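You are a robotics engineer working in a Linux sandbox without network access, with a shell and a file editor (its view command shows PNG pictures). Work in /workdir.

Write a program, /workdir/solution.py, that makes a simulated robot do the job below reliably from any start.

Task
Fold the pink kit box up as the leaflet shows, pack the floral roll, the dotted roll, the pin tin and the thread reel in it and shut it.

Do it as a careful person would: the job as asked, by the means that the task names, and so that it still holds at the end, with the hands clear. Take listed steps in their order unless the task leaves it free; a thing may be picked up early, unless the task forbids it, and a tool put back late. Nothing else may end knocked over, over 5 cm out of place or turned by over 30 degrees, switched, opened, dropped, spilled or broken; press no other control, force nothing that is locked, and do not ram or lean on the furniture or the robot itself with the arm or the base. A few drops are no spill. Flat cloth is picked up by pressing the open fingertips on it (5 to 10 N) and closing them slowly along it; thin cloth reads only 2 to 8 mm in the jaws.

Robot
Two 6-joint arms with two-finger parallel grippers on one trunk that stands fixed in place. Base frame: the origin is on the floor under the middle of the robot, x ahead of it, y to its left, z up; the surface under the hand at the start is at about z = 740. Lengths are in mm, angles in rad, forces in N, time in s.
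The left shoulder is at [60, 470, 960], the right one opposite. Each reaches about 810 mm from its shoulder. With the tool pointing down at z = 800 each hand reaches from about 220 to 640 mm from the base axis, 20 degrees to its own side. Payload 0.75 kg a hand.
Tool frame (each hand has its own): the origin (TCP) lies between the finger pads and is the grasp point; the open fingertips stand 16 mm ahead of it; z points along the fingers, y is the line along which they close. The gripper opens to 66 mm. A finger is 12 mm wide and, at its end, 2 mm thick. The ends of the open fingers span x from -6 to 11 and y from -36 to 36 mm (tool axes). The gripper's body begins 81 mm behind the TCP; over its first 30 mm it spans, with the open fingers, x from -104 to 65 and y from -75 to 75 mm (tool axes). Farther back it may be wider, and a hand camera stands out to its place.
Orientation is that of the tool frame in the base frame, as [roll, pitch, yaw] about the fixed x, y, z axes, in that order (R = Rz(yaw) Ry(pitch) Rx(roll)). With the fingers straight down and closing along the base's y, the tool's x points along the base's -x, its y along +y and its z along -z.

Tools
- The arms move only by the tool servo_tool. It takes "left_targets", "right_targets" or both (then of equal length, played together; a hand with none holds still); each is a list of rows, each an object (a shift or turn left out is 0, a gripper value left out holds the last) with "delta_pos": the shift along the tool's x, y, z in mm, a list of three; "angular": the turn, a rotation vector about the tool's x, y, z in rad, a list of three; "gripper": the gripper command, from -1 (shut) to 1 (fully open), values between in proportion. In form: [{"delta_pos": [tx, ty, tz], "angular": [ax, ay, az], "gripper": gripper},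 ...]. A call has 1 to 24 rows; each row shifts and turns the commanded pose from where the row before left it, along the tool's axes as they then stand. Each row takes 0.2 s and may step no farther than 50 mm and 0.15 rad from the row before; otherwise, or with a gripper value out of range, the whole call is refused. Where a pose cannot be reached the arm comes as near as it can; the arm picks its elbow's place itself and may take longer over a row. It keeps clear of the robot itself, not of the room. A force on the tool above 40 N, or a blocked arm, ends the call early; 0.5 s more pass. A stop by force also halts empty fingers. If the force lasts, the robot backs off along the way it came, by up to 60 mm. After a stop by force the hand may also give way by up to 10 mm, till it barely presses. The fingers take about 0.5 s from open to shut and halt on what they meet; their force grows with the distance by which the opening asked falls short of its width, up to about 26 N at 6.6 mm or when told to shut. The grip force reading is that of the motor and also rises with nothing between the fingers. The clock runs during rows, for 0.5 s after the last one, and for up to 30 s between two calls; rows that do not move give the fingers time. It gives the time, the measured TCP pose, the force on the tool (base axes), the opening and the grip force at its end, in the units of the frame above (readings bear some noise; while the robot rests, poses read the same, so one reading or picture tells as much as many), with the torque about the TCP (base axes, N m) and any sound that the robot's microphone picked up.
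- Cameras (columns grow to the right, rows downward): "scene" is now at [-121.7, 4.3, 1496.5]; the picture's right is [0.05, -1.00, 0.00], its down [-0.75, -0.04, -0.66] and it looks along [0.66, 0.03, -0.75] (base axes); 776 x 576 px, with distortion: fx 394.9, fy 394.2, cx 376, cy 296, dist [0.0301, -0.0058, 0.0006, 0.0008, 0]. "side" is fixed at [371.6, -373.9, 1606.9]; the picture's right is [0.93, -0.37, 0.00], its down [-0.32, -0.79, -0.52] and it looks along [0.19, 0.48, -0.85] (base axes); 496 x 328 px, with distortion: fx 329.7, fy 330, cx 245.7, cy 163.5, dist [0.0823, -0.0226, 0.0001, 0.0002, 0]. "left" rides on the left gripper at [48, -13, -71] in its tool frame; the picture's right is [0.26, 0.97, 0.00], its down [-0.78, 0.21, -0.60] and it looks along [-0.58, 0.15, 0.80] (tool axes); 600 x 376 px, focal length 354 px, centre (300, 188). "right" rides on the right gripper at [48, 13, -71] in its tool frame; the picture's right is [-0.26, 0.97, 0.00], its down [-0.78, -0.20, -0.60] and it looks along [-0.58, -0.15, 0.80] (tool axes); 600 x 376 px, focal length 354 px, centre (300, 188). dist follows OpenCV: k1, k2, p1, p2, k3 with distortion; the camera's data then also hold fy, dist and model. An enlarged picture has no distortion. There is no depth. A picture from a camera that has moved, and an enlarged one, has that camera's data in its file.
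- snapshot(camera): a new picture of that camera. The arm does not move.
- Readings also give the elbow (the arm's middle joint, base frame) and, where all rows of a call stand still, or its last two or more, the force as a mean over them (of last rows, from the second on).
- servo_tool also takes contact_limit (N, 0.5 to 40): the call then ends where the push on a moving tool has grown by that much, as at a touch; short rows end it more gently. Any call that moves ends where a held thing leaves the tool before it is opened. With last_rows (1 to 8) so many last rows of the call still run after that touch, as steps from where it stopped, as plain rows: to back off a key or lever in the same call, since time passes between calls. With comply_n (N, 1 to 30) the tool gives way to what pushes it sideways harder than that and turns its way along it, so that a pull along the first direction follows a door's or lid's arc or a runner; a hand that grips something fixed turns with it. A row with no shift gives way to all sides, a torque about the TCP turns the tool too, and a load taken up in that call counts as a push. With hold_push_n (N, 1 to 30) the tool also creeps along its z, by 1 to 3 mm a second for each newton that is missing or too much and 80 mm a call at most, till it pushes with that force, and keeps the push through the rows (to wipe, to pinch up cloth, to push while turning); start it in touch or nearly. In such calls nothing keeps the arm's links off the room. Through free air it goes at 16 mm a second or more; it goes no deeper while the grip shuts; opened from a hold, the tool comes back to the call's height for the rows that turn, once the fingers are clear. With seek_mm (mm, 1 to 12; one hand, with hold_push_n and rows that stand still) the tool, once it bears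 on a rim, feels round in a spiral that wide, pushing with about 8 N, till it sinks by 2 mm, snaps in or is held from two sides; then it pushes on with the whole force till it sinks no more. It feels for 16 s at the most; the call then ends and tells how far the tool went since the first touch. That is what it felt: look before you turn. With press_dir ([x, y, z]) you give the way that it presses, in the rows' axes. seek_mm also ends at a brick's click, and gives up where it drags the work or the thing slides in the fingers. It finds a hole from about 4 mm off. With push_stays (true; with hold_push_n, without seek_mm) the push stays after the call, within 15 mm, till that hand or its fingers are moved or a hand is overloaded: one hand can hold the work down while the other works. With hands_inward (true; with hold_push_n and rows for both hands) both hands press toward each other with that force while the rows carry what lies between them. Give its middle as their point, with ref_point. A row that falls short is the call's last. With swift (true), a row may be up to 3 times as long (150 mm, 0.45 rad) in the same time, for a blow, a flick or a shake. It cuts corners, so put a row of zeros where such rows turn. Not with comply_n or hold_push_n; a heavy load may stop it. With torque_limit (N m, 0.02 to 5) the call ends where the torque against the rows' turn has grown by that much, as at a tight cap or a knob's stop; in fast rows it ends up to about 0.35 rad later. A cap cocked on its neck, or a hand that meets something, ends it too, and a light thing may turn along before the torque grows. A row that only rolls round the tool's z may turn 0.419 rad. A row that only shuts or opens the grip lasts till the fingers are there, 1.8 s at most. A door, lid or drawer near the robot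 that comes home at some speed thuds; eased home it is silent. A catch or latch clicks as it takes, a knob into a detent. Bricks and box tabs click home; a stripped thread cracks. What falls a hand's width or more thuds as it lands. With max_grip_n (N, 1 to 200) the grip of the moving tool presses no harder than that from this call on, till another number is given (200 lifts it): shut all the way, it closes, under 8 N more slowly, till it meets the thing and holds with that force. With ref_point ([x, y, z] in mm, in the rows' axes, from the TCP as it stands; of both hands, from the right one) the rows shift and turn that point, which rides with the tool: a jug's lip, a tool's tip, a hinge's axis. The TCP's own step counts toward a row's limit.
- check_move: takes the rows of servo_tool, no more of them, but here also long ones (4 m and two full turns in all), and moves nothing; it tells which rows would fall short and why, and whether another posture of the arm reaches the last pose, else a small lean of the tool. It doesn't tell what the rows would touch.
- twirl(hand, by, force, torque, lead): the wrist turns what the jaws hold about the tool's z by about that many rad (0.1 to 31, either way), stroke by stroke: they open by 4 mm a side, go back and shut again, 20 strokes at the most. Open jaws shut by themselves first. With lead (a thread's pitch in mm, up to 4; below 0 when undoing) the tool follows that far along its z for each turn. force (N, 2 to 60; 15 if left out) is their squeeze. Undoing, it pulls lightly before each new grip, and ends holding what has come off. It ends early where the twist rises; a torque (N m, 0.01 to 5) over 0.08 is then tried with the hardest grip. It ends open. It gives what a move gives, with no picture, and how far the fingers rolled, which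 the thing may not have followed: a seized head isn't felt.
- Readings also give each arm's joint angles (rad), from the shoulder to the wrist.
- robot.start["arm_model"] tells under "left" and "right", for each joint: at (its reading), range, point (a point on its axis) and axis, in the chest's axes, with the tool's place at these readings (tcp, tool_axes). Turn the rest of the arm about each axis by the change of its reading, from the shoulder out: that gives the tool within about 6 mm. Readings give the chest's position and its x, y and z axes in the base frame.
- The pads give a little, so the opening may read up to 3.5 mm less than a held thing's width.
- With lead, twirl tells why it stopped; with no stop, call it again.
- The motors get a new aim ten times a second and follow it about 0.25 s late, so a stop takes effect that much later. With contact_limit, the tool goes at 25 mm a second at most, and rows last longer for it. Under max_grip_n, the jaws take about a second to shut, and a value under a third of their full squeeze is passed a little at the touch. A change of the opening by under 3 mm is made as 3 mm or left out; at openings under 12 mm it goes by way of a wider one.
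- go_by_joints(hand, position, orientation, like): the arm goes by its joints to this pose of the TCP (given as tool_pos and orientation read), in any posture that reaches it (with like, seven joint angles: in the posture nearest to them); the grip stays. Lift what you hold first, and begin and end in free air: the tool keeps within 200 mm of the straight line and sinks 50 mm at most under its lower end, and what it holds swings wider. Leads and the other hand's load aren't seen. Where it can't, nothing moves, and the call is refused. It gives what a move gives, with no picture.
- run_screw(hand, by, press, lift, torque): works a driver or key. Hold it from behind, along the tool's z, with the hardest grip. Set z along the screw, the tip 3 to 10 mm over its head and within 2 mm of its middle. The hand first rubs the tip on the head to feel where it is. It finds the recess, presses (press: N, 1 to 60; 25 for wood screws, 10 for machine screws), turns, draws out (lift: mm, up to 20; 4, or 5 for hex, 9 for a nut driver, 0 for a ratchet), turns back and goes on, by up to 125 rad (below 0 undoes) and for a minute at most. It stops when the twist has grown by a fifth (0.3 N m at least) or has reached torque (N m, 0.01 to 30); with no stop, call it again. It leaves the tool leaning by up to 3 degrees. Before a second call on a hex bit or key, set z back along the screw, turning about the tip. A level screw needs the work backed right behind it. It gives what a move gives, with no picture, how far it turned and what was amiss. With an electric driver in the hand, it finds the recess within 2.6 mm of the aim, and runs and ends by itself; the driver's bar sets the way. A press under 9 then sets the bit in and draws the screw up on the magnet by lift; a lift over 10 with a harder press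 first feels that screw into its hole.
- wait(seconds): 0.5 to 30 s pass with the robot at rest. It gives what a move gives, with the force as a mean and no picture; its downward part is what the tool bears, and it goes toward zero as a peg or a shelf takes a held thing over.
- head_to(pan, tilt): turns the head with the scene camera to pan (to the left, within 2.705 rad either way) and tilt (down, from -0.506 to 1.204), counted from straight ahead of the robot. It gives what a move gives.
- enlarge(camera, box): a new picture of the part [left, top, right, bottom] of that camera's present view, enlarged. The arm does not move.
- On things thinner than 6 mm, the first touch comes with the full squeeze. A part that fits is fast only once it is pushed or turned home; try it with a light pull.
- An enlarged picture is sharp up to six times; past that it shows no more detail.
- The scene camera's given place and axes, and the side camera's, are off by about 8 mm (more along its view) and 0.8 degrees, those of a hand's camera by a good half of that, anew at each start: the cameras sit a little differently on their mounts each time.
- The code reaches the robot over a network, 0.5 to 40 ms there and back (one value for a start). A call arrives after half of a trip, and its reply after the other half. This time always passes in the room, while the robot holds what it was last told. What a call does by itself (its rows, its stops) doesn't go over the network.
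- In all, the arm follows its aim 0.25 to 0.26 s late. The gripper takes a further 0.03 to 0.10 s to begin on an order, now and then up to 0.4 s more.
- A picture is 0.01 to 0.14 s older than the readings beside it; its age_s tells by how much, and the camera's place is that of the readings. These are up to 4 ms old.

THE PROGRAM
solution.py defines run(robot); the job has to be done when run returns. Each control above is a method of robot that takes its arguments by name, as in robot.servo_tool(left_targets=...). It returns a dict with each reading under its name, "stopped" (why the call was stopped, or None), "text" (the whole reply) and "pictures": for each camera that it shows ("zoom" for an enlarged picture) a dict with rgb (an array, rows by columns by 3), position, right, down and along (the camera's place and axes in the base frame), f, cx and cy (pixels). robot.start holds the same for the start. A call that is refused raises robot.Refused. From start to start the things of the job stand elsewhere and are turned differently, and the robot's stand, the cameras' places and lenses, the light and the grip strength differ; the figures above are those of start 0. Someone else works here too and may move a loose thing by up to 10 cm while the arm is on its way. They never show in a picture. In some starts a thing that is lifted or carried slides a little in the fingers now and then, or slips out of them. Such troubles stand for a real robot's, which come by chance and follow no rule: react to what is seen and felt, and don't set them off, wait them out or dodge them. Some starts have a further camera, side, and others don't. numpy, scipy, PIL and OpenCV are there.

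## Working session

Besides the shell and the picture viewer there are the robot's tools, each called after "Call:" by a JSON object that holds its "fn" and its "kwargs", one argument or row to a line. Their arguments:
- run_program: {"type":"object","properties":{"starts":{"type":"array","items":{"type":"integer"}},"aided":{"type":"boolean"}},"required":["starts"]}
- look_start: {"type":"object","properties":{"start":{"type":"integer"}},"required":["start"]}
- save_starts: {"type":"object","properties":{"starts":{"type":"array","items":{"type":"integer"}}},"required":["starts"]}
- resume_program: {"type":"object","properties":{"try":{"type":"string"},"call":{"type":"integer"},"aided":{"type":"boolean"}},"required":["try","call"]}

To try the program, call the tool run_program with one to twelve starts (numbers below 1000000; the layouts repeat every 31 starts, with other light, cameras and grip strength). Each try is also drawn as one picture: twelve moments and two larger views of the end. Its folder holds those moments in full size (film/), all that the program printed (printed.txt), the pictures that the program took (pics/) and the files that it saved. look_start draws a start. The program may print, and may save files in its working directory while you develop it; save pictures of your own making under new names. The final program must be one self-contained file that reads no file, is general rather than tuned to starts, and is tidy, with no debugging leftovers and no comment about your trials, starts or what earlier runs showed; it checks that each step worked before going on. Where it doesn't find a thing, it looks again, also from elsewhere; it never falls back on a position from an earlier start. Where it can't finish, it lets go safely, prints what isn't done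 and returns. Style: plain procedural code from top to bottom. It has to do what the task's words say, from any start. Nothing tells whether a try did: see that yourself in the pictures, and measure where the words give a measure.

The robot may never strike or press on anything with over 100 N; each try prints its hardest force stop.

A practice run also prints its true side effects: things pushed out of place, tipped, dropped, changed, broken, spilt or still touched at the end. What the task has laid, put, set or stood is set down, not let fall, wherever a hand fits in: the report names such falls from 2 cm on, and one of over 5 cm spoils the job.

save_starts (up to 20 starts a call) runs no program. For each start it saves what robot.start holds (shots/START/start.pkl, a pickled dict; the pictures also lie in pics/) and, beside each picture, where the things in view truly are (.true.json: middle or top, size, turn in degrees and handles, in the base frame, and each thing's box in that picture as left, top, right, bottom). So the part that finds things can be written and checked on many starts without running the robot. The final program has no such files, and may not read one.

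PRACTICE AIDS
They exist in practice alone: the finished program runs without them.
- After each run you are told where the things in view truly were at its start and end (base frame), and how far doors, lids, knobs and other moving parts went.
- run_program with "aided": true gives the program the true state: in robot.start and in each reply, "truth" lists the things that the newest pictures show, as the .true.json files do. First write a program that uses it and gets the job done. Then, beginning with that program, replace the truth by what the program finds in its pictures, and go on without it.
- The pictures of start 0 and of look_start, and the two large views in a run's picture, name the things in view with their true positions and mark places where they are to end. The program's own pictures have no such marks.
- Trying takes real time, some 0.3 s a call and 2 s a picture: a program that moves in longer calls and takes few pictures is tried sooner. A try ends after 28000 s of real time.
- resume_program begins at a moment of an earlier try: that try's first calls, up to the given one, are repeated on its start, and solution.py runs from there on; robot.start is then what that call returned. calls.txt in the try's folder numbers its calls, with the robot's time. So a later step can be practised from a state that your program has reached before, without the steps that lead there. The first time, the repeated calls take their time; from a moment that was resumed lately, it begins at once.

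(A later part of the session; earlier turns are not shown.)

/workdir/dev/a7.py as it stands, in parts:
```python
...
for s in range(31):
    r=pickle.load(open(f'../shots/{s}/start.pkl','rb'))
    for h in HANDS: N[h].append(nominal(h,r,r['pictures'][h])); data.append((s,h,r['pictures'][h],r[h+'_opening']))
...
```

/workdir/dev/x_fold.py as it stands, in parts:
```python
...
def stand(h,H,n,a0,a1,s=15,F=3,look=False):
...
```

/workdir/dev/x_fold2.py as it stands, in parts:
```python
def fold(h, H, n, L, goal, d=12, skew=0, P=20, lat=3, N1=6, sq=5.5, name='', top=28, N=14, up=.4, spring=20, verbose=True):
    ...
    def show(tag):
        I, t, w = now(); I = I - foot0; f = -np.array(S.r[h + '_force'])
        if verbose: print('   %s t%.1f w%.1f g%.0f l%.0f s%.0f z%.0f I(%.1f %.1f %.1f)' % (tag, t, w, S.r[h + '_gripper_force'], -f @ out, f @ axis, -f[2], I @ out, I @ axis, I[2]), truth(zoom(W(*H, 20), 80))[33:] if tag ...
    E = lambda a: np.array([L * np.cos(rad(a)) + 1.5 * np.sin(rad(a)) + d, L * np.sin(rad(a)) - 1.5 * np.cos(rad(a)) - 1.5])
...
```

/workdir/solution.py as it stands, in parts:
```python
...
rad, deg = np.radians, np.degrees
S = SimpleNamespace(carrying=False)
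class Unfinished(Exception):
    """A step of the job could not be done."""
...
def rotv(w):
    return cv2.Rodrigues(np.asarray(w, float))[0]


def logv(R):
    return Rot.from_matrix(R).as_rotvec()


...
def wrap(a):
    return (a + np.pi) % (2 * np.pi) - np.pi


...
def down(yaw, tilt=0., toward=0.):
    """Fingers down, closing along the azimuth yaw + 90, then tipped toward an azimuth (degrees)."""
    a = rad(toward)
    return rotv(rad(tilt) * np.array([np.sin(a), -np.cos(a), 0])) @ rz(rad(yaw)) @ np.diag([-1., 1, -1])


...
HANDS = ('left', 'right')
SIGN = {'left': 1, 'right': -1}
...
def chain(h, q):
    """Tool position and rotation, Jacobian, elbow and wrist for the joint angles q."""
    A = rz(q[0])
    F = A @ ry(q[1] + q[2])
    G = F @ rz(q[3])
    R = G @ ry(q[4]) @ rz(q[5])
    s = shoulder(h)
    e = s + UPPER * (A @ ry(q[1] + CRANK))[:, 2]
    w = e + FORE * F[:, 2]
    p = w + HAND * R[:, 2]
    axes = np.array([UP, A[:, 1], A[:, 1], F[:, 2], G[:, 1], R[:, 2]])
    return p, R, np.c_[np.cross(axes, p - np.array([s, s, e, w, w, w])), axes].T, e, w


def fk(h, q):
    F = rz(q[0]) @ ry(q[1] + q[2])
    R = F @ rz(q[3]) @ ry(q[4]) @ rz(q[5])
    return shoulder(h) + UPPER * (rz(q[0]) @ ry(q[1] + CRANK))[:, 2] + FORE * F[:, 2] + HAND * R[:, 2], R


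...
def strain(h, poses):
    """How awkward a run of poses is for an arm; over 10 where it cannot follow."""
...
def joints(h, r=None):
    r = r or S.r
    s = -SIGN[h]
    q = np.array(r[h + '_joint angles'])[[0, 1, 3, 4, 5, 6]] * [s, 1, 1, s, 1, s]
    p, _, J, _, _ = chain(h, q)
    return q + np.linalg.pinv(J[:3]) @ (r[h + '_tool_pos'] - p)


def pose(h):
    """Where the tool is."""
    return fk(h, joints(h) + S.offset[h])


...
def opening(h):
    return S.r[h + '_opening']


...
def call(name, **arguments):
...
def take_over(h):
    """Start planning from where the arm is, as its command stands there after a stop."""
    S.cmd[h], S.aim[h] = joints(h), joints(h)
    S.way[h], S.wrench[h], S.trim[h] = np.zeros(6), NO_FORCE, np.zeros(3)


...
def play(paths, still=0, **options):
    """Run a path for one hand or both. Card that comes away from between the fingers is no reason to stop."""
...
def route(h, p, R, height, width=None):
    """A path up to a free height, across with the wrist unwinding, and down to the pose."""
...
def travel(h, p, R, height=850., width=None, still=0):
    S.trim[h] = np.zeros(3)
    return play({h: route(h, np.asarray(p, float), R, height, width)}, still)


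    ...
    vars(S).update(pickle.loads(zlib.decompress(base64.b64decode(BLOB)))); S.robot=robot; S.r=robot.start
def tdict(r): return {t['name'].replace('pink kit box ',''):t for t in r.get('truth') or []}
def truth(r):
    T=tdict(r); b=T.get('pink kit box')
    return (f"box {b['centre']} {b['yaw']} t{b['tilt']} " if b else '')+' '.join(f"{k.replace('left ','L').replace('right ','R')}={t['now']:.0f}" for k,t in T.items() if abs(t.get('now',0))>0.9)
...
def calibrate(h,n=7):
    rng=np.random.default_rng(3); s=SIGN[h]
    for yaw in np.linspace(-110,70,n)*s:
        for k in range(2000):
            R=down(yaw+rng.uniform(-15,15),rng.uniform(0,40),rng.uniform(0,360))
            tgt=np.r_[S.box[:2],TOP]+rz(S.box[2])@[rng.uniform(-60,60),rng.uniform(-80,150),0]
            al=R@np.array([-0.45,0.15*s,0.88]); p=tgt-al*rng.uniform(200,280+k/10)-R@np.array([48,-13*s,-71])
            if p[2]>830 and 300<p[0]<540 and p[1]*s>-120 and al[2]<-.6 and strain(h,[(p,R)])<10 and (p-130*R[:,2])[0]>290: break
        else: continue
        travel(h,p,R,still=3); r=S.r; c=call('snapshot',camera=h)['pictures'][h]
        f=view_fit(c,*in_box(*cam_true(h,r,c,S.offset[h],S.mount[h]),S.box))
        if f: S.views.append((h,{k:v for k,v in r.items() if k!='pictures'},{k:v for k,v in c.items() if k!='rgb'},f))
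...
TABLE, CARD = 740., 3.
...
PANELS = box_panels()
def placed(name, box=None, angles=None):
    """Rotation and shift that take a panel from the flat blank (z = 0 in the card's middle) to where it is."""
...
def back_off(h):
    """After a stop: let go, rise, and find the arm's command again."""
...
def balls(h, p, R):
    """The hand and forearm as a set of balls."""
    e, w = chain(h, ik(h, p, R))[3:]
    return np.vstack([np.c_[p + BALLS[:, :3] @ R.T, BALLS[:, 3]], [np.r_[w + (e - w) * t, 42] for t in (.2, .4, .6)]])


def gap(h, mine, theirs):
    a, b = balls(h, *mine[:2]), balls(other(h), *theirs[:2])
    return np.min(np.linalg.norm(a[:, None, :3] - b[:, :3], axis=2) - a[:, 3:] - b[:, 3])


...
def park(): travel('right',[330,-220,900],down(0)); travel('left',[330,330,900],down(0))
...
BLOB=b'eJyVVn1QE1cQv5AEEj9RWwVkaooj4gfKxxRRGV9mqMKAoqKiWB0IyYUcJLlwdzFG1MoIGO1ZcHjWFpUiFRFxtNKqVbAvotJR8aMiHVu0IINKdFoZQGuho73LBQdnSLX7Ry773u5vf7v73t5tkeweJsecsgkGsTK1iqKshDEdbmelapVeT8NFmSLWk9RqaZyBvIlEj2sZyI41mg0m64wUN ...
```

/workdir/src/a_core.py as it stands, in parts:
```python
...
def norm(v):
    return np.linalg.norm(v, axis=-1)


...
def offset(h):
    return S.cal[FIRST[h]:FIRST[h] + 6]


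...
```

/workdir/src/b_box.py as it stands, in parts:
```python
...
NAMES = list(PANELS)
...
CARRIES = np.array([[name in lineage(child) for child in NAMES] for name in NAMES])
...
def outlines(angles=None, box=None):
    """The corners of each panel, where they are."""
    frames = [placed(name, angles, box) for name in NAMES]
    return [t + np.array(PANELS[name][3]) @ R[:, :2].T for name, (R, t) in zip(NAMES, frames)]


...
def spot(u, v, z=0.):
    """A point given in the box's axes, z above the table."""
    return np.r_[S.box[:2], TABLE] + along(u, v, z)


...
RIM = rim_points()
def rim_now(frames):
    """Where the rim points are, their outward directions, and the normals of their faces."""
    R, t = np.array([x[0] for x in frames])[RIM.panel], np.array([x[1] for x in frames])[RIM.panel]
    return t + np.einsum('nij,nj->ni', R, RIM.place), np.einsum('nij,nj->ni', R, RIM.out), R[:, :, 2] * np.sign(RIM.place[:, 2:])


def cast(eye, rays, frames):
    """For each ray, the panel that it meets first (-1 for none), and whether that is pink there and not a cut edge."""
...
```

```bash
cd /workdir/src; cat > c_see.py <<'E'
# ---------------------------------------------------------------- pictures

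def axes_of(picture):
    u, _, v = np.linalg.svd(np.stack([picture['right'], picture['down'], picture['along']], 1))
    return u @ v


def view_of(picture, camera):
    """A picture with its colours measured against the table's grey, and the arms as they stood."""
    rgb = cv2.GaussianBlur(picture['rgb'].astype('f4'), (0, 0), .8) + 4
    red, blue = np.log(rgb[..., 0] / rgb[..., 1]), np.log(rgb[..., 2] / rgb[..., 1])
    grey = (abs(red - .02) < .15) & (abs(blue + .15) < .2) & (rgb[..., 1] > 65)
    tint = (np.median(red[grey]), np.median(blue[grey])) if grey.mean() > .03 else (.01, -.15)
    red, blue = red - tint[0], blue - tint[1]
    return SimpleNamespace(
        camera=camera, q=joints(camera) if camera in HANDS else None, p=np.array(picture['position'], float), R=axes_of(picture),
        focal=np.array([picture['f'], picture.get('fy') or picture['f']]), centre=np.array([picture['cx'], picture['cy']]),
        size=np.array(red.shape[::-1]), red=red, blue=blue, light=rgb.max(2), flush=rgb[..., 0] - np.exp(tint[0]) * rgb[..., 1],
        pink=np.clip((red - .12) / .16, 0, 1).astype('f4') * (red < .85) * (blue > -.24),
        arms=np.vstack([balls(h, joints(h) + offset(h), opening(h), h == camera) for h in HANDS]))


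def eye(view, cal=None):
    """Where a picture was really taken from."""
    x = (S.cal if cal is None else cal)[FIRST[view.camera]:]
    if view.camera == 'scene':
        return view.p + x[:3], rotv(x[3:6]) @ view.R
    (p, R), (seat, axes) = fk(view.camera, view.q + x[:6]), S.seat[view.camera]
    return p + R @ (seat + x[6:9]), R @ rotv(x[9:12]) @ axes


def project(view, points, at=None):
    p, R = at or eye(view)
    seen = (points - p) @ R
    return seen[..., :2] / np.maximum(seen[..., 2:], 1) * view.focal + view.centre


def rays_of(view, pixels, at=None):
    return np.c_[(pixels - view.centre) / view.focal, np.ones(len(pixels))] @ (at or eye(view))[1].T


def sample(image, pixels):
    return ndi.map_coordinates(image, [pixels[..., 1], pixels[..., 0]], order=1, mode='nearest')


def in_frame(view, pixels):
    return ((pixels > 5) & (pixels < view.size - 6)).all(-1)


def hidden(p, points, arms):
    """Which points the arms or their plate hide from an eye at p."""
    length = norm(points - p)
    ahead = (points - p) / length[:, None] @ (arms[:, :3] - p).T
    covered = (ahead > 0) & (ahead < length[:, None]) & (norm(arms[:, :3] - p) ** 2 - ahead ** 2 < (arms[:, 3] + 2) ** 2)
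    share = (p[2] - PLATE_Z) / (p[2] - points[:, 2])
    return covered.any(1) | (share > 0) & (p[0] + share * (points[:, 0] - p[0]) < PLATE_X + 8)


def hand_view(h):
    return view_of(call('snapshot', camera=h)['pictures'][h], h)


def scene_view(points, margin=25):
    """An enlarged picture of the scene camera that takes in the points."""
    pixels, spare = project(S.scene, points), margin * S.scene.focal[0] / 850
    low, high = np.maximum(pixels.min(0) - spare, 0), np.minimum(pixels.max(0) + spare, S.scene.size - 1)
    return view_of(call('enlarge', camera='scene', box=[int(x) for x in (*low, *high)])['pictures']['zoom'], 'scene')


GRID = np.stack(np.meshgrid(np.arange(0, 1000, 3.), np.arange(-750, 950, 3.), [TABLE], indexing='ij'), -1)[:, :, 0]


def overview():
    return scene_view(np.array([[x, y, TABLE] for x in (220, 880) for y in (-570, 740)]), 0)


def from_above(view, *images):
    """Where on the table's grid a picture shows something, and images of it laid on that grid."""
    pixels = project(view, GRID)
    shown = in_frame(view, pixels)
    shown[shown] = ~hidden(eye(view)[0], GRID[shown], view.arms)
    return [shown] + [sample(image, pixels) for image in images]


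def largest(mask):
    labels, count = ndi.label(mask)
    return labels == 1 + np.argmax(np.bincount(labels.ravel())[1:]) if count else mask


def find_room(view):
    """The table's near and right edges, and the foot of the leaflet."""
    shown, red, blue, pink = from_above(view, view.red, view.blue, view.pink)
    x, y = GRID[..., 0], GRID[..., 1]
    grey = shown & (abs(red) < .12) & (abs(blue) < .12)
    table = ndi.binary_fill_holes(largest(ndi.binary_opening(grey | shown & (pink > .5) & (x < 680), iterations=2)))
    if table.sum() < 30000:
        raise Unfinished('the table could not be seen')
    S.near = np.median(np.where(table, x, 1e4).min(0)[abs(y[0] - 100) < 300])
    S.right = np.percentile(np.where(table, y, 1e4).min(1)[abs(x[:, 0] - 480) < 130], 25)
    paper = largest(ndi.binary_opening(shown & (blue < -.1) & (red < .2) & (x > 600) & (y > S.right + 30), iterations=3))
    if paper.sum() > 500:
        foot = paper & (x < x[paper].min() + 90)
        S.leaflet = x[paper].min() - 5, y[foot].min() - 20, y[foot].max() + 20


# ---------------------------------------------------------------- measuring the box

def locate_box(view, yaws):
    """Search the whole table for the box's outline, as it is folded now."""
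    shown, pink = from_above(view, view.pink)
    evidence = np.pad(np.where(shown, 2 * pink - 1, 0).astype('f4'), 110)
    p, best = eye(view)[0], (-np.inf, None)
    for yaw in yaws:
        shape = np.zeros((221, 221), 'f4')
        for corners in outlines(box=np.r_[S.box[:2], yaw]):
            flat = p[:2] + (corners[:, :2] - p[:2]) * (p[2] - TABLE) / (p[2] - corners[:, 2:])
            cv2.fillPoly(shape, [np.round((flat - S.box[:2]) / 3 + 110)[:, ::-1].astype('i4')], 1)
        match = cv2.matchTemplate(evidence, 2 * shape - .5 * ndi.grey_dilation(shape, 9), cv2.TM_CCORR)
        best = max(best, (match.max(), (*GRID.reshape(-1, 3)[match.argmax(), :2], yaw)))
    S.box = np.array(best[1])


def match_rim(view, at, frames, reach, usable):
    """Rim points at which pink should end in a picture; for those where it does within reach, the pixel and its normal."""
    points, out, face = rim_now(frames)
    pixels = project(view, points, at)
    tangent = project(view, points + np.cross(face, out), at) - pixels
    normal = tangent[:, ::-1] * [1, -1] / (norm(tangent)[:, None] + 1e-9)
    normal *= np.sign(np.sum(normal * (project(view, points + out, at) - pixels), 1))[:, None]
    due = np.flatnonzero(usable & in_frame(view, pixels) & (np.sum((at[0] - points) * face, 1) > .1 * norm(at[0] - points)))
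    due = due[~hidden(at[0], points[due], view.arms)]
    apart = max(1.5, round(reach / 6))
    panel, inner = cast(at[0], rays_of(view, pixels[due] - apart * normal[due], at), frames)
    outer = cast(at[0], rays_of(view, pixels[due] + (apart + .5) * normal[due], at), frames)[1]
    due = due[(panel == RIM.panel[due]) & inner & ~outer]
    steps = np.arange(-reach - 1, reach + 1.1, .5)
    across = lambda shift: pixels[due, None] + normal[due, None] * (steps + shift)[:, None]
    flush = cv2.GaussianBlur(view.flush, (0, 0), apart / 2) if apart > 2 else view.flush
    before = sample(flush, across(-apart))
    drop = before - sample(flush, across(apart))
    edge = (drop > np.maximum(5, .4 * before)) & (sample(view.pink, across(-apart - 1)) > .5) & in_frame(view, across(0))
    edge = edge[:, 1:-1] & (drop[:, 1:-1] >= np.maximum(drop[:, :-2], drop[:, 2:]))
    shift = steps[1:-1][np.argmin(np.where(edge, abs(steps[1:-1]), np.inf), 1)]
    found = edge.any(1)
    return len(due), due[found], (pixels[due] + normal[due] * shift[:, None])[found], normal[due[found]]


def rim_misfit(view, at, frames, index, pixels, normal):
    """How far rim points lie off their edges in a picture, and how that changes with the camera, the box and its creases."""
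    points = rim_now(frames)[0][index]
    arm = points - at[0]
    seen = arm @ at[1]
    pull = normal * view.focal / seen[:, 2:]
    pull = np.c_[pull, -np.sum(pull * seen[:, :2], 1) / seen[:, 2]] @ at[1].T
    creases = []
    for (R, t), (_, pivot, out, _), carried in zip(frames, PANELS.values(), CARRIES):
        swing = np.cross(R @ [out[1], -out[0], 0], points - t - R[:, :2] @ pivot)
        creases.append(rad(1) * carried[RIM.panel[index]] * np.sum(pull * swing, 1))
    by_box = np.c_[pull[:, :2], np.cross(points - frames[0][1], pull)[:, 2], np.transpose(creases)]
    return np.sum((project(view, points, at) - pixels) * normal, 1), np.c_[-pull, np.cross(pull, arm)], by_box


def camera_slopes(view):
    """How a camera's place and turn change with the calibration."""
    p, R = eye(view)
    nudged = [eye(view, S.cal + nudge) for nudge in np.diag(DOUBT / 1000)]
    return np.array([np.r_[p1 - p, logv(R1 @ R.T)] for p1, R1 in nudged]).T / (DOUBT / 1000)


def adopt(x):
    S.cal, S.box, S.ang = x[:30].copy(), x[30:33].copy(), dict(zip(NAMES, x[33:]))


def fit_box(views, reaches, unsure=()):
    """Fit the calibration, the box's place and its creases to the edges in some pictures.

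    Gives for each picture the share of due edges that agree, and what is then known of the calibration."""
    start = np.r_[S.cal, S.box, [S.ang[name] for name in NAMES], np.zeros(6 * len(views))]
    slack = [6 if name in S.bent else .2 for name in NAMES]
    wobble = [([.3] * 3 + [.0004] * 3 if view.camera == 'scene' else [.5] * 3 + [.0015] * 3) for view in views]
    prior = block_diag(S.knowledge, np.diag(np.r_[30, 30, .2, slack, np.ravel(wobble)] ** -2.))
    usable = ~CARRIES[[NAMES.index(name) for name in unsure]].any(0)[RIM.panel]
    x, own = start.copy(), [slice(33 + len(NAMES) + 6 * k, 39 + len(NAMES) + 6 * k) for k in range(len(views))]
    for reach in reaches:
        slopes, matches = [camera_slopes(view) for view in views], {}
        for _ in range(4):
            frames, weights, pull, shares = [placed(name) for name in NAMES], prior.copy(), prior @ (x - start), []
            for k, view in enumerate(views):
                p, R = eye(view)
                at = p + x[own[k]][:3], rotv(x[own[k]][3:]) @ R
                if k not in matches:
                    matches[k] = match_rim(view, at, frames, reach, usable)
                due, index, pixels, normal = matches[k]
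                misfit, by_camera, by_box = rim_misfit(view, at, frames, index, pixels, normal)
                J = np.zeros((len(index), len(x)))
                J[:, :30], J[:, 30:own[0].start], J[:, own[k]] = by_camera @ slopes[k], by_box, by_camera
                scale = max(1, reach / 4)
                weight = np.where(RIM.cut[index], .3, .08) / (scale ** 2 + misfit ** 2)
                weights += J.T @ (J * weight[:, None])
                pull += J.T @ (weight * misfit)
                shares.append(np.sum(abs(misfit) < 1.8) / max(due, 25))
            x -= np.linalg.solve(weights, pull)
            adopt(x)
    return shares, np.linalg.inv(np.linalg.inv(weights)[:30, :30])


def search_crease(views, name, low, high):
    """The angle of a crease, out of a range, at which the box looks most like the pictures."""
    angles = np.arange(low, high + 1, 2.)
    moving = CARRIES[NAMES.index(name)][RIM.panel]
    swept = np.vstack([rim_now([placed(x, {name: a}) for x in NAMES])[0][moving] for a in angles[::4]])
    chance = np.random.default_rng(0)
    points = chance.choice(swept, 3000) + chance.normal(0, 3, (3000, 3))
    score = np.zeros(len(angles))
    for view in views:
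        p, pixels = eye(view)[0], project(view, points)
        pixels = pixels[in_frame(view, pixels) & ~hidden(p, points, view.arms)]
        evidence, rays = 2 * sample(view.pink, pixels) - 1, rays_of(view, pixels)
        score += [evidence @ cast(p, rays, [placed(x, {name: a}) for x in NAMES])[1] for a in angles]
    return angles[np.argmax(score - .05 * abs(angles - S.ang[name]))]


def read_box(views, moved, reaches):
    """Update what is known of the box from pictures, of which the first must agree well; others may be left out."""
    before = np.r_[S.cal, S.box, [S.ang[name] for name in NAMES]]
    if moved:
        fit_box(views[:1], (20, 10, 4), moved)
        S.cal = before[:30].copy()
        for name in list(moved) * min(2, len(moved)):
            S.ang[name] = search_crease(views, name, *moved[name])
    shares, knowledge = fit_box(views, reaches)
    debug('   shares', np.round(shares, 2) * 100)  #D
    if min(shares) > .45:
        S.knowledge = knowledge
        return True
    adopt(before)
    worst = int(np.argmin(shares))
    return worst > 0 and read_box(views[:worst] + views[worst + 1:], moved, reaches)


def look(moved=None, hands=(), reaches=(12, 6, 3)):
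    """Measure the box anew. moved gives the creases that may have changed much, each with its range."""
    moved = moved or {}
    S.bent |= set(moved)
    for attempt in range(3):
        corners = [x for name in moved for a in moved[name] for x in outlines({name: a})] + outlines()
        views = [scene_view(np.vstack(corners))] + [hand_view(h) for h in hands]
        record(views, moved, reaches)  #D
        if read_box(views, moved, reaches):
            compare(moved)  #D
            return views
        debug('LOOK FAILED', attempt)  #D
        if attempt:
            back_off()
            park()
        locate_box(overview(), S.box[2] + rad(np.arange(-48, 49, 4)))
        moved = {**{name: (max(0, S.ang[name] - 40), S.ang[name] + 40) for name in NAMES if name in S.bent and attempt}, **moved}
    raise Unfinished('the box could not be made out')


# ---------------------------------------------------------------- calibration

def fit_fingers(h, views):
    """Tie a hand's camera to its fingertips, whose outline is what stays dark in all its pictures."""
    light = np.max([view.light for view in views], 0)
    level = (np.median(light[:200, 150:450]) + np.median(light[300:, np.r_[:60, -60:0]])) / 2
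    dark = ndi.binary_fill_holes(largest(np.pad(light < level, ((0, 1), (1, 1)), constant_values=True)))[:-1, 1:-1]
    distance = ndi.distance_transform_edt(~dark) - ndi.distance_transform_edt(dark) + np.where(dark, .5, -.5)
    back, across = np.linspace(2, 20, 6)[:, None], np.linspace(.15, .85, 5)[:, None]
    finger = np.vstack([[7.3, 35.55, 16] + back * [.25, .29, -1], [-2.35, 33, 16] + across * [9.65, 0, 0],
                        [-2.35, 33, 16] + back * [-.26, .05, -1]])
    outline, (seat, axes), i = np.vstack([finger, finger * [1, -1, 1]]), S.seat[h], FIRST[h] + 6
    root = np.linalg.cholesky(S.knowledge).T
    def misfit(y):
        x = S.cal + y * DOUBT
        pixels = project(views[0], outline, (seat + x[i:i + 3], rotv(x[i + 3:i + 6]) @ axes))
        return np.r_[sample(distance, pixels) / 1.5, root @ (y * DOUBT)]
    best = least_squares(misfit, np.zeros(30), loss='soft_l1', f_scale=2)
    debug('   fingers', h, np.abs(best.fun[:len(outline)]).mean())  #D
    if np.abs(best.fun[:len(outline)]).mean() < 1:
        J = best.jac[:len(outline)] / DOUBT
        S.cal, S.knowledge = S.cal + best.x * DOUBT, S.knowledge + J.T @ J


def viewpoint(h, target, yaw, chance):
    """A pose from which a hand's camera looks at a point, with about the given yaw."""
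    seat, axes = S.seat[h]
    for k in range(1500):
        R = down(yaw + chance.uniform(-15, 15), chance.uniform(0, 40), chance.uniform(0, 360))
        sight = R @ (axes[:, 2] - .17 * axes[:, 1])
        p = target + np.r_[chance.uniform(-50, 50, 2), 0] - sight * chance.uniform(200, 270 + k / 8) - R @ seat
        if p[2] > TABLE + 105 and sight[2] < -.55 and strain(h, [(p, R)]) < 3 and gap(h, [(p, R)]) > 60:
            return p, R


def calibrate(h, yaws, first):
    """Look at the box from several sides, to learn how the arm and the cameras really stand."""
    chance, views = np.random.default_rng(len(yaws)), []
    for yaw in yaws:
        goal = viewpoint(h, spot(0, 40), SIGN[h] * yaw, chance)
        if goal:
            travel(h, goal, width=66, still=2)
            views.append(look(hands=[h], reaches=(64, 32, 16, 8, 3) if first and len(views) < 3 else (20, 8, 3))[1])
    if first and len(views) > 2:
        fit_fingers(h, views)
    park(h)


def survey():
    """Find the table, the leaflet and the flat blank, and calibrate on the blank."""
    call('head_to', pan=0., tilt=.95)
    play({h: route(h, (np.array([290., 520. * SIGN[h], 960.]), down(0)), 180, 66) for h in HANDS})
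    S.scene = view_of(call('snapshot', camera='scene')['pictures']['scene'], 'scene')
    view = overview()
    keep('overview', view)  #D
    find_room(view)
    locate_box(view, rad(np.arange(-180, 180, 4)))
    look(reaches=(24, 12, 6, 3))
    calibrate('left', (-110, -75, -40, -5, 30, 65), True)
    calibrate('right', (50, 0, -50, -100), True)
    find_room(view)
    debug('room', S.near, S.right, S.leaflet)  #D


E
cat > z_dbg.py <<'E'
import pickle, time
np.set_printoptions(precision=1, suppress=True, linewidth=180)
G = SimpleNamespace(calls=0, truth={}, looks=0, t0=time.time(), dry=False)
def debug(*a): print(*a)
def listen(name, r):
    G.calls += 1
    if r.get('truth') and r.get('pictures'):
        if name == 'enlarge': G.truth = {}
        G.truth.update({t['name'].replace('pink kit box ', ''): t for t in r['truth']})
    if r.get('heard'): print('  HEARD', r['heard'])
def audit(paths): pass
def short(k): return k.replace('left ', 'L').replace('right ', 'R').replace('front ear', 'fe').replace('back ear', 'be').replace('lid wing', 'wg').replace('inner wall', 'inner').replace('front wall', 'front').replace('back wall', 'back').replace('wall top', 'top').replace('lid flap', 'flap')
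def compare(moved):
    T = G.truth; b = T.get('pink kit box')
    s = 'c%d t%.0f box %.0f %.0f %.1f' % (G.calls, S.r.get('clock', 0), *S.box[:2], deg(S.box[2]))
    if b: s += ' (%+.0f %+.0f %+.0f)' % (*(S.box[:2] - b['centre'][:2]), deg(wrap(S.box[2] - rad(b['yaw']))))
    for k in NAMES:
        t = T.get(k, {}).get('now'); bad = t is not None and abs(t - S.ang[k]) > 3
        if k in moved or bad: s += ' %s=%.0f' % (short(k), S.ang[k]) + ('' if t is None else '(%.0f%s)' % (t, '!' * bad))
    print('  ' + s)
def state(): return {k: v for k, v in vars(S).items() if k not in ('robot', 'r', 'scene')}
def slim(v):
    return SimpleNamespace(**{k: (x.astype('f2') if k in ('red', 'blue', 'light', 'flush', 'pink') else x) for k, x in vars(v).items()})
def record(views, moved, reaches):
    G.looks += 1
    if RECORD: pickle.dump(dict(S=state(), views=[slim(v) for v in views], moved=moved, reaches=reaches, truth=G.truth), open('look%03d_%d.pkl' % (G.looks, G.calls), 'wb'))
def keep(name, view): pickle.dump(dict(S=state(), view=slim(view), truth=G.truth), open('%s_%d.pkl' % (name, G.calls), 'wb'))
def checkpoint(name):
    d = state(); d['scene'] = SimpleNamespace(**{k: x for k, x in vars(S.scene).items() if np.size(x) < 1000}); d['calls'] = G.calls
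    pickle.dump(d, open('ck_%s.pkl' % name, 'wb'))
    print('== %s done: call %d, clock %.0f, real %.0f |' % (name, G.calls, S.r.get('clock', 0), time.time() - G.t0), ' '.join('%s=%.0f' % (short(k), a) for k, a in S.ang.items() if abs(a) > 1))
def restore(robot):
    import base64, zlib
    d = pickle.loads(zlib.decompress(base64.b64decode(BLOB))); G.calls = d.pop('calls'); vars(S).update(d); S.robot = robot; S.r = robot.start
RECORD = 1
E
cat > y_run.py <<'E'
# ---------------------------------------------------------------- the job

def begin(robot):
    S.robot, S.r, S.clicks, S.carrying = robot, robot.start, 0, False
    S.cal, S.knowledge = np.zeros(30), np.diag(DOUBT ** -2.)
    S.box, S.ang, S.bent = np.array([400., 250., 0.]), dict.fromkeys(NAMES, 0.), set()
    S.leaflet, S.things = (np.inf, 0., 0.), {}
    S.cmd, S.aim, S.way, S.wrench, S.trim, S.seat = {}, {}, {}, {}, {}, {}
    for h in HANDS:
        (p, R), picture = pose(h), robot.start['pictures'][h]
        S.seat[h] = R.T @ (picture['position'] - p), R.T @ axes_of(picture)
    take_over()


E
cat > t1.py <<'E'
def run(robot):
    begin(robot); survey(); checkpoint('survey')
    np.set_printoptions(precision=2)
    for h in HANDS: print(h, deg(offset(h)), S.cal[FIRST[h]+6:FIRST[h]+9])
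    print(S.cal[24:27], deg(S.cal[27:]))
    keep('things', scene_view(np.array([[x, y, TABLE] for x in (230, 660) for y in (-400, 180)])))
E
cat > mk.py <<'E'
"""mk.py [extra.py] [ck.pkl] [final]  -> ../solution.py"""
import sys,glob,base64,zlib,ast,re
final='final' in sys.argv
files=sorted(glob.glob('/workdir/src/[a-y]_*.py'))+([] if final else ['/workdir/src/z_dbg.py'])+[a for a in sys.argv[1:] if a.endswith('.py')]
src=''.join(open(f).read() for f in files)
if final: src=''.join(l for l in src.splitlines(True) if not l.rstrip().endswith('#D')).rstrip()+'\n'
for a in sys.argv[1:]:
    if a.endswith('.pkl'): src+='BLOB=%r\n'%base64.b64encode(zlib.compress(open(a,'rb').read()))
    if '=' in a: src+=a+'\n'
ast.parse(src); open('/workdir/src/built.py' if 'lib' in sys.argv else '/workdir/solution.py','w').write(src)
E
python3 mk.py lib && cat > o1.py <<'E'
from built import *
import glob,json,sys
class Rb: pass
for s in map(int,sys.argv[1:]):
    d=pickle.load(open(f'../shots/{s}/start.pkl','rb')); r=Rb(); r.start=d
    import built; built.take_over=lambda:None; begin(r); th={}
    for f in glob.glob(f'../shots/{s}/pics/*.true.json'):
        for t in json.load(open(f))['things']: th[t['name'].replace('pink kit box ','')]=t
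    G.truth=th
    c=dict(d['pictures']['scene']); K=np.array([[c['f'],0,c['cx']],[0,c.get('fy',c['f']),c['cy']],[0,0,1]]); c['rgb']=cv2.undistort(c['rgb'],K,np.array(c.get('dist',[0]*5),float))
    v=view_of(c,'scene'); t=time.time(); find_room(v); locate_box(v,rad(np.arange(-180,180,4))); t1=time.time()
    print(s,S.near,S.right,S.leaflet,end=' '); read_box([v],{},(8,4,3)); compare({})
    t2=time.time(); ok=read_box([v,view_of(d['pictures']['left'],'left')],{},(64,32,16,8,3)); print('      ',deg(offset('left')),'%.1f %.1f %.1f'%(t1-t,t2-t1,time.time()-t2))
E
python3 o1.py 0 5 8 19 27 30
```

```text
0 318.0 -471.0 (inf, 0.0, 0.0)    shares [93.]
  c0 t0 box 548 253 4.2 (-2 -14 +0)
   shares [94. 88.]
       [-1.5  0.1 -0.3 -0.1 -0.3  0.1] 1.6 0.1 0.3
5 249.0 -333.0 (np.float64(712.0), np.float64(115.0), np.float64(437.0))    shares [90.]
  c0 t0 box 317 315 -79.7 (+4 +15 +1)
   shares [91. 96.]
       [ 2.7  1.4 -0.1 -1.5 -1.2 -2. ] 1.4 0.1 0.3
8 246.0 -279.0 (np.float64(682.0), np.float64(148.0), np.float64(515.0))    shares [89.]
  c0 t0 box 325 425 17.2 (+5 +12 -1)
   shares [89. 76.]
       [0.2 0.5 0.7 1.6 0.6 1.3] 1.3 0.1 0.3
19 240.0 -450.0 (np.float64(712.0), np.float64(-62.0), np.float64(191.0))    shares [90.]
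  c0 t0 box 428 246 176.0 (+7 -2 -0)
   shares [90. 76.]
       [ 0.8 -0.3 -0.  -1.5  1.5  1.1] 1.7 0.1 0.3
27 246.0 -432.0 (np.float64(748.0), np.float64(-2.0), np.float64(101.0))    shares [94.]
  c0 t0 box 319 181 -101.9 (+4 +11 +0)
   shares [95. 98.]
       [ 0.7 -0.3  0.  -0.9  1.9  1.5] 1.8 0.1 0.3
30 243.0 -444.0 (np.float64(709.0), np.float64(-5.0), np.float64(110.0))    shares [93.]
  c0 t0 box 316 239 -109.3 (+13 +2 -1)
   shares [93. 83.]
       [ 2.   1.3 -0.2 -2.   0.1 -0.2] 1.8 0.1 0.3
```

```bash
cd /workdir/src; python3 mk.py t1.py
```

```text
(no output)
```

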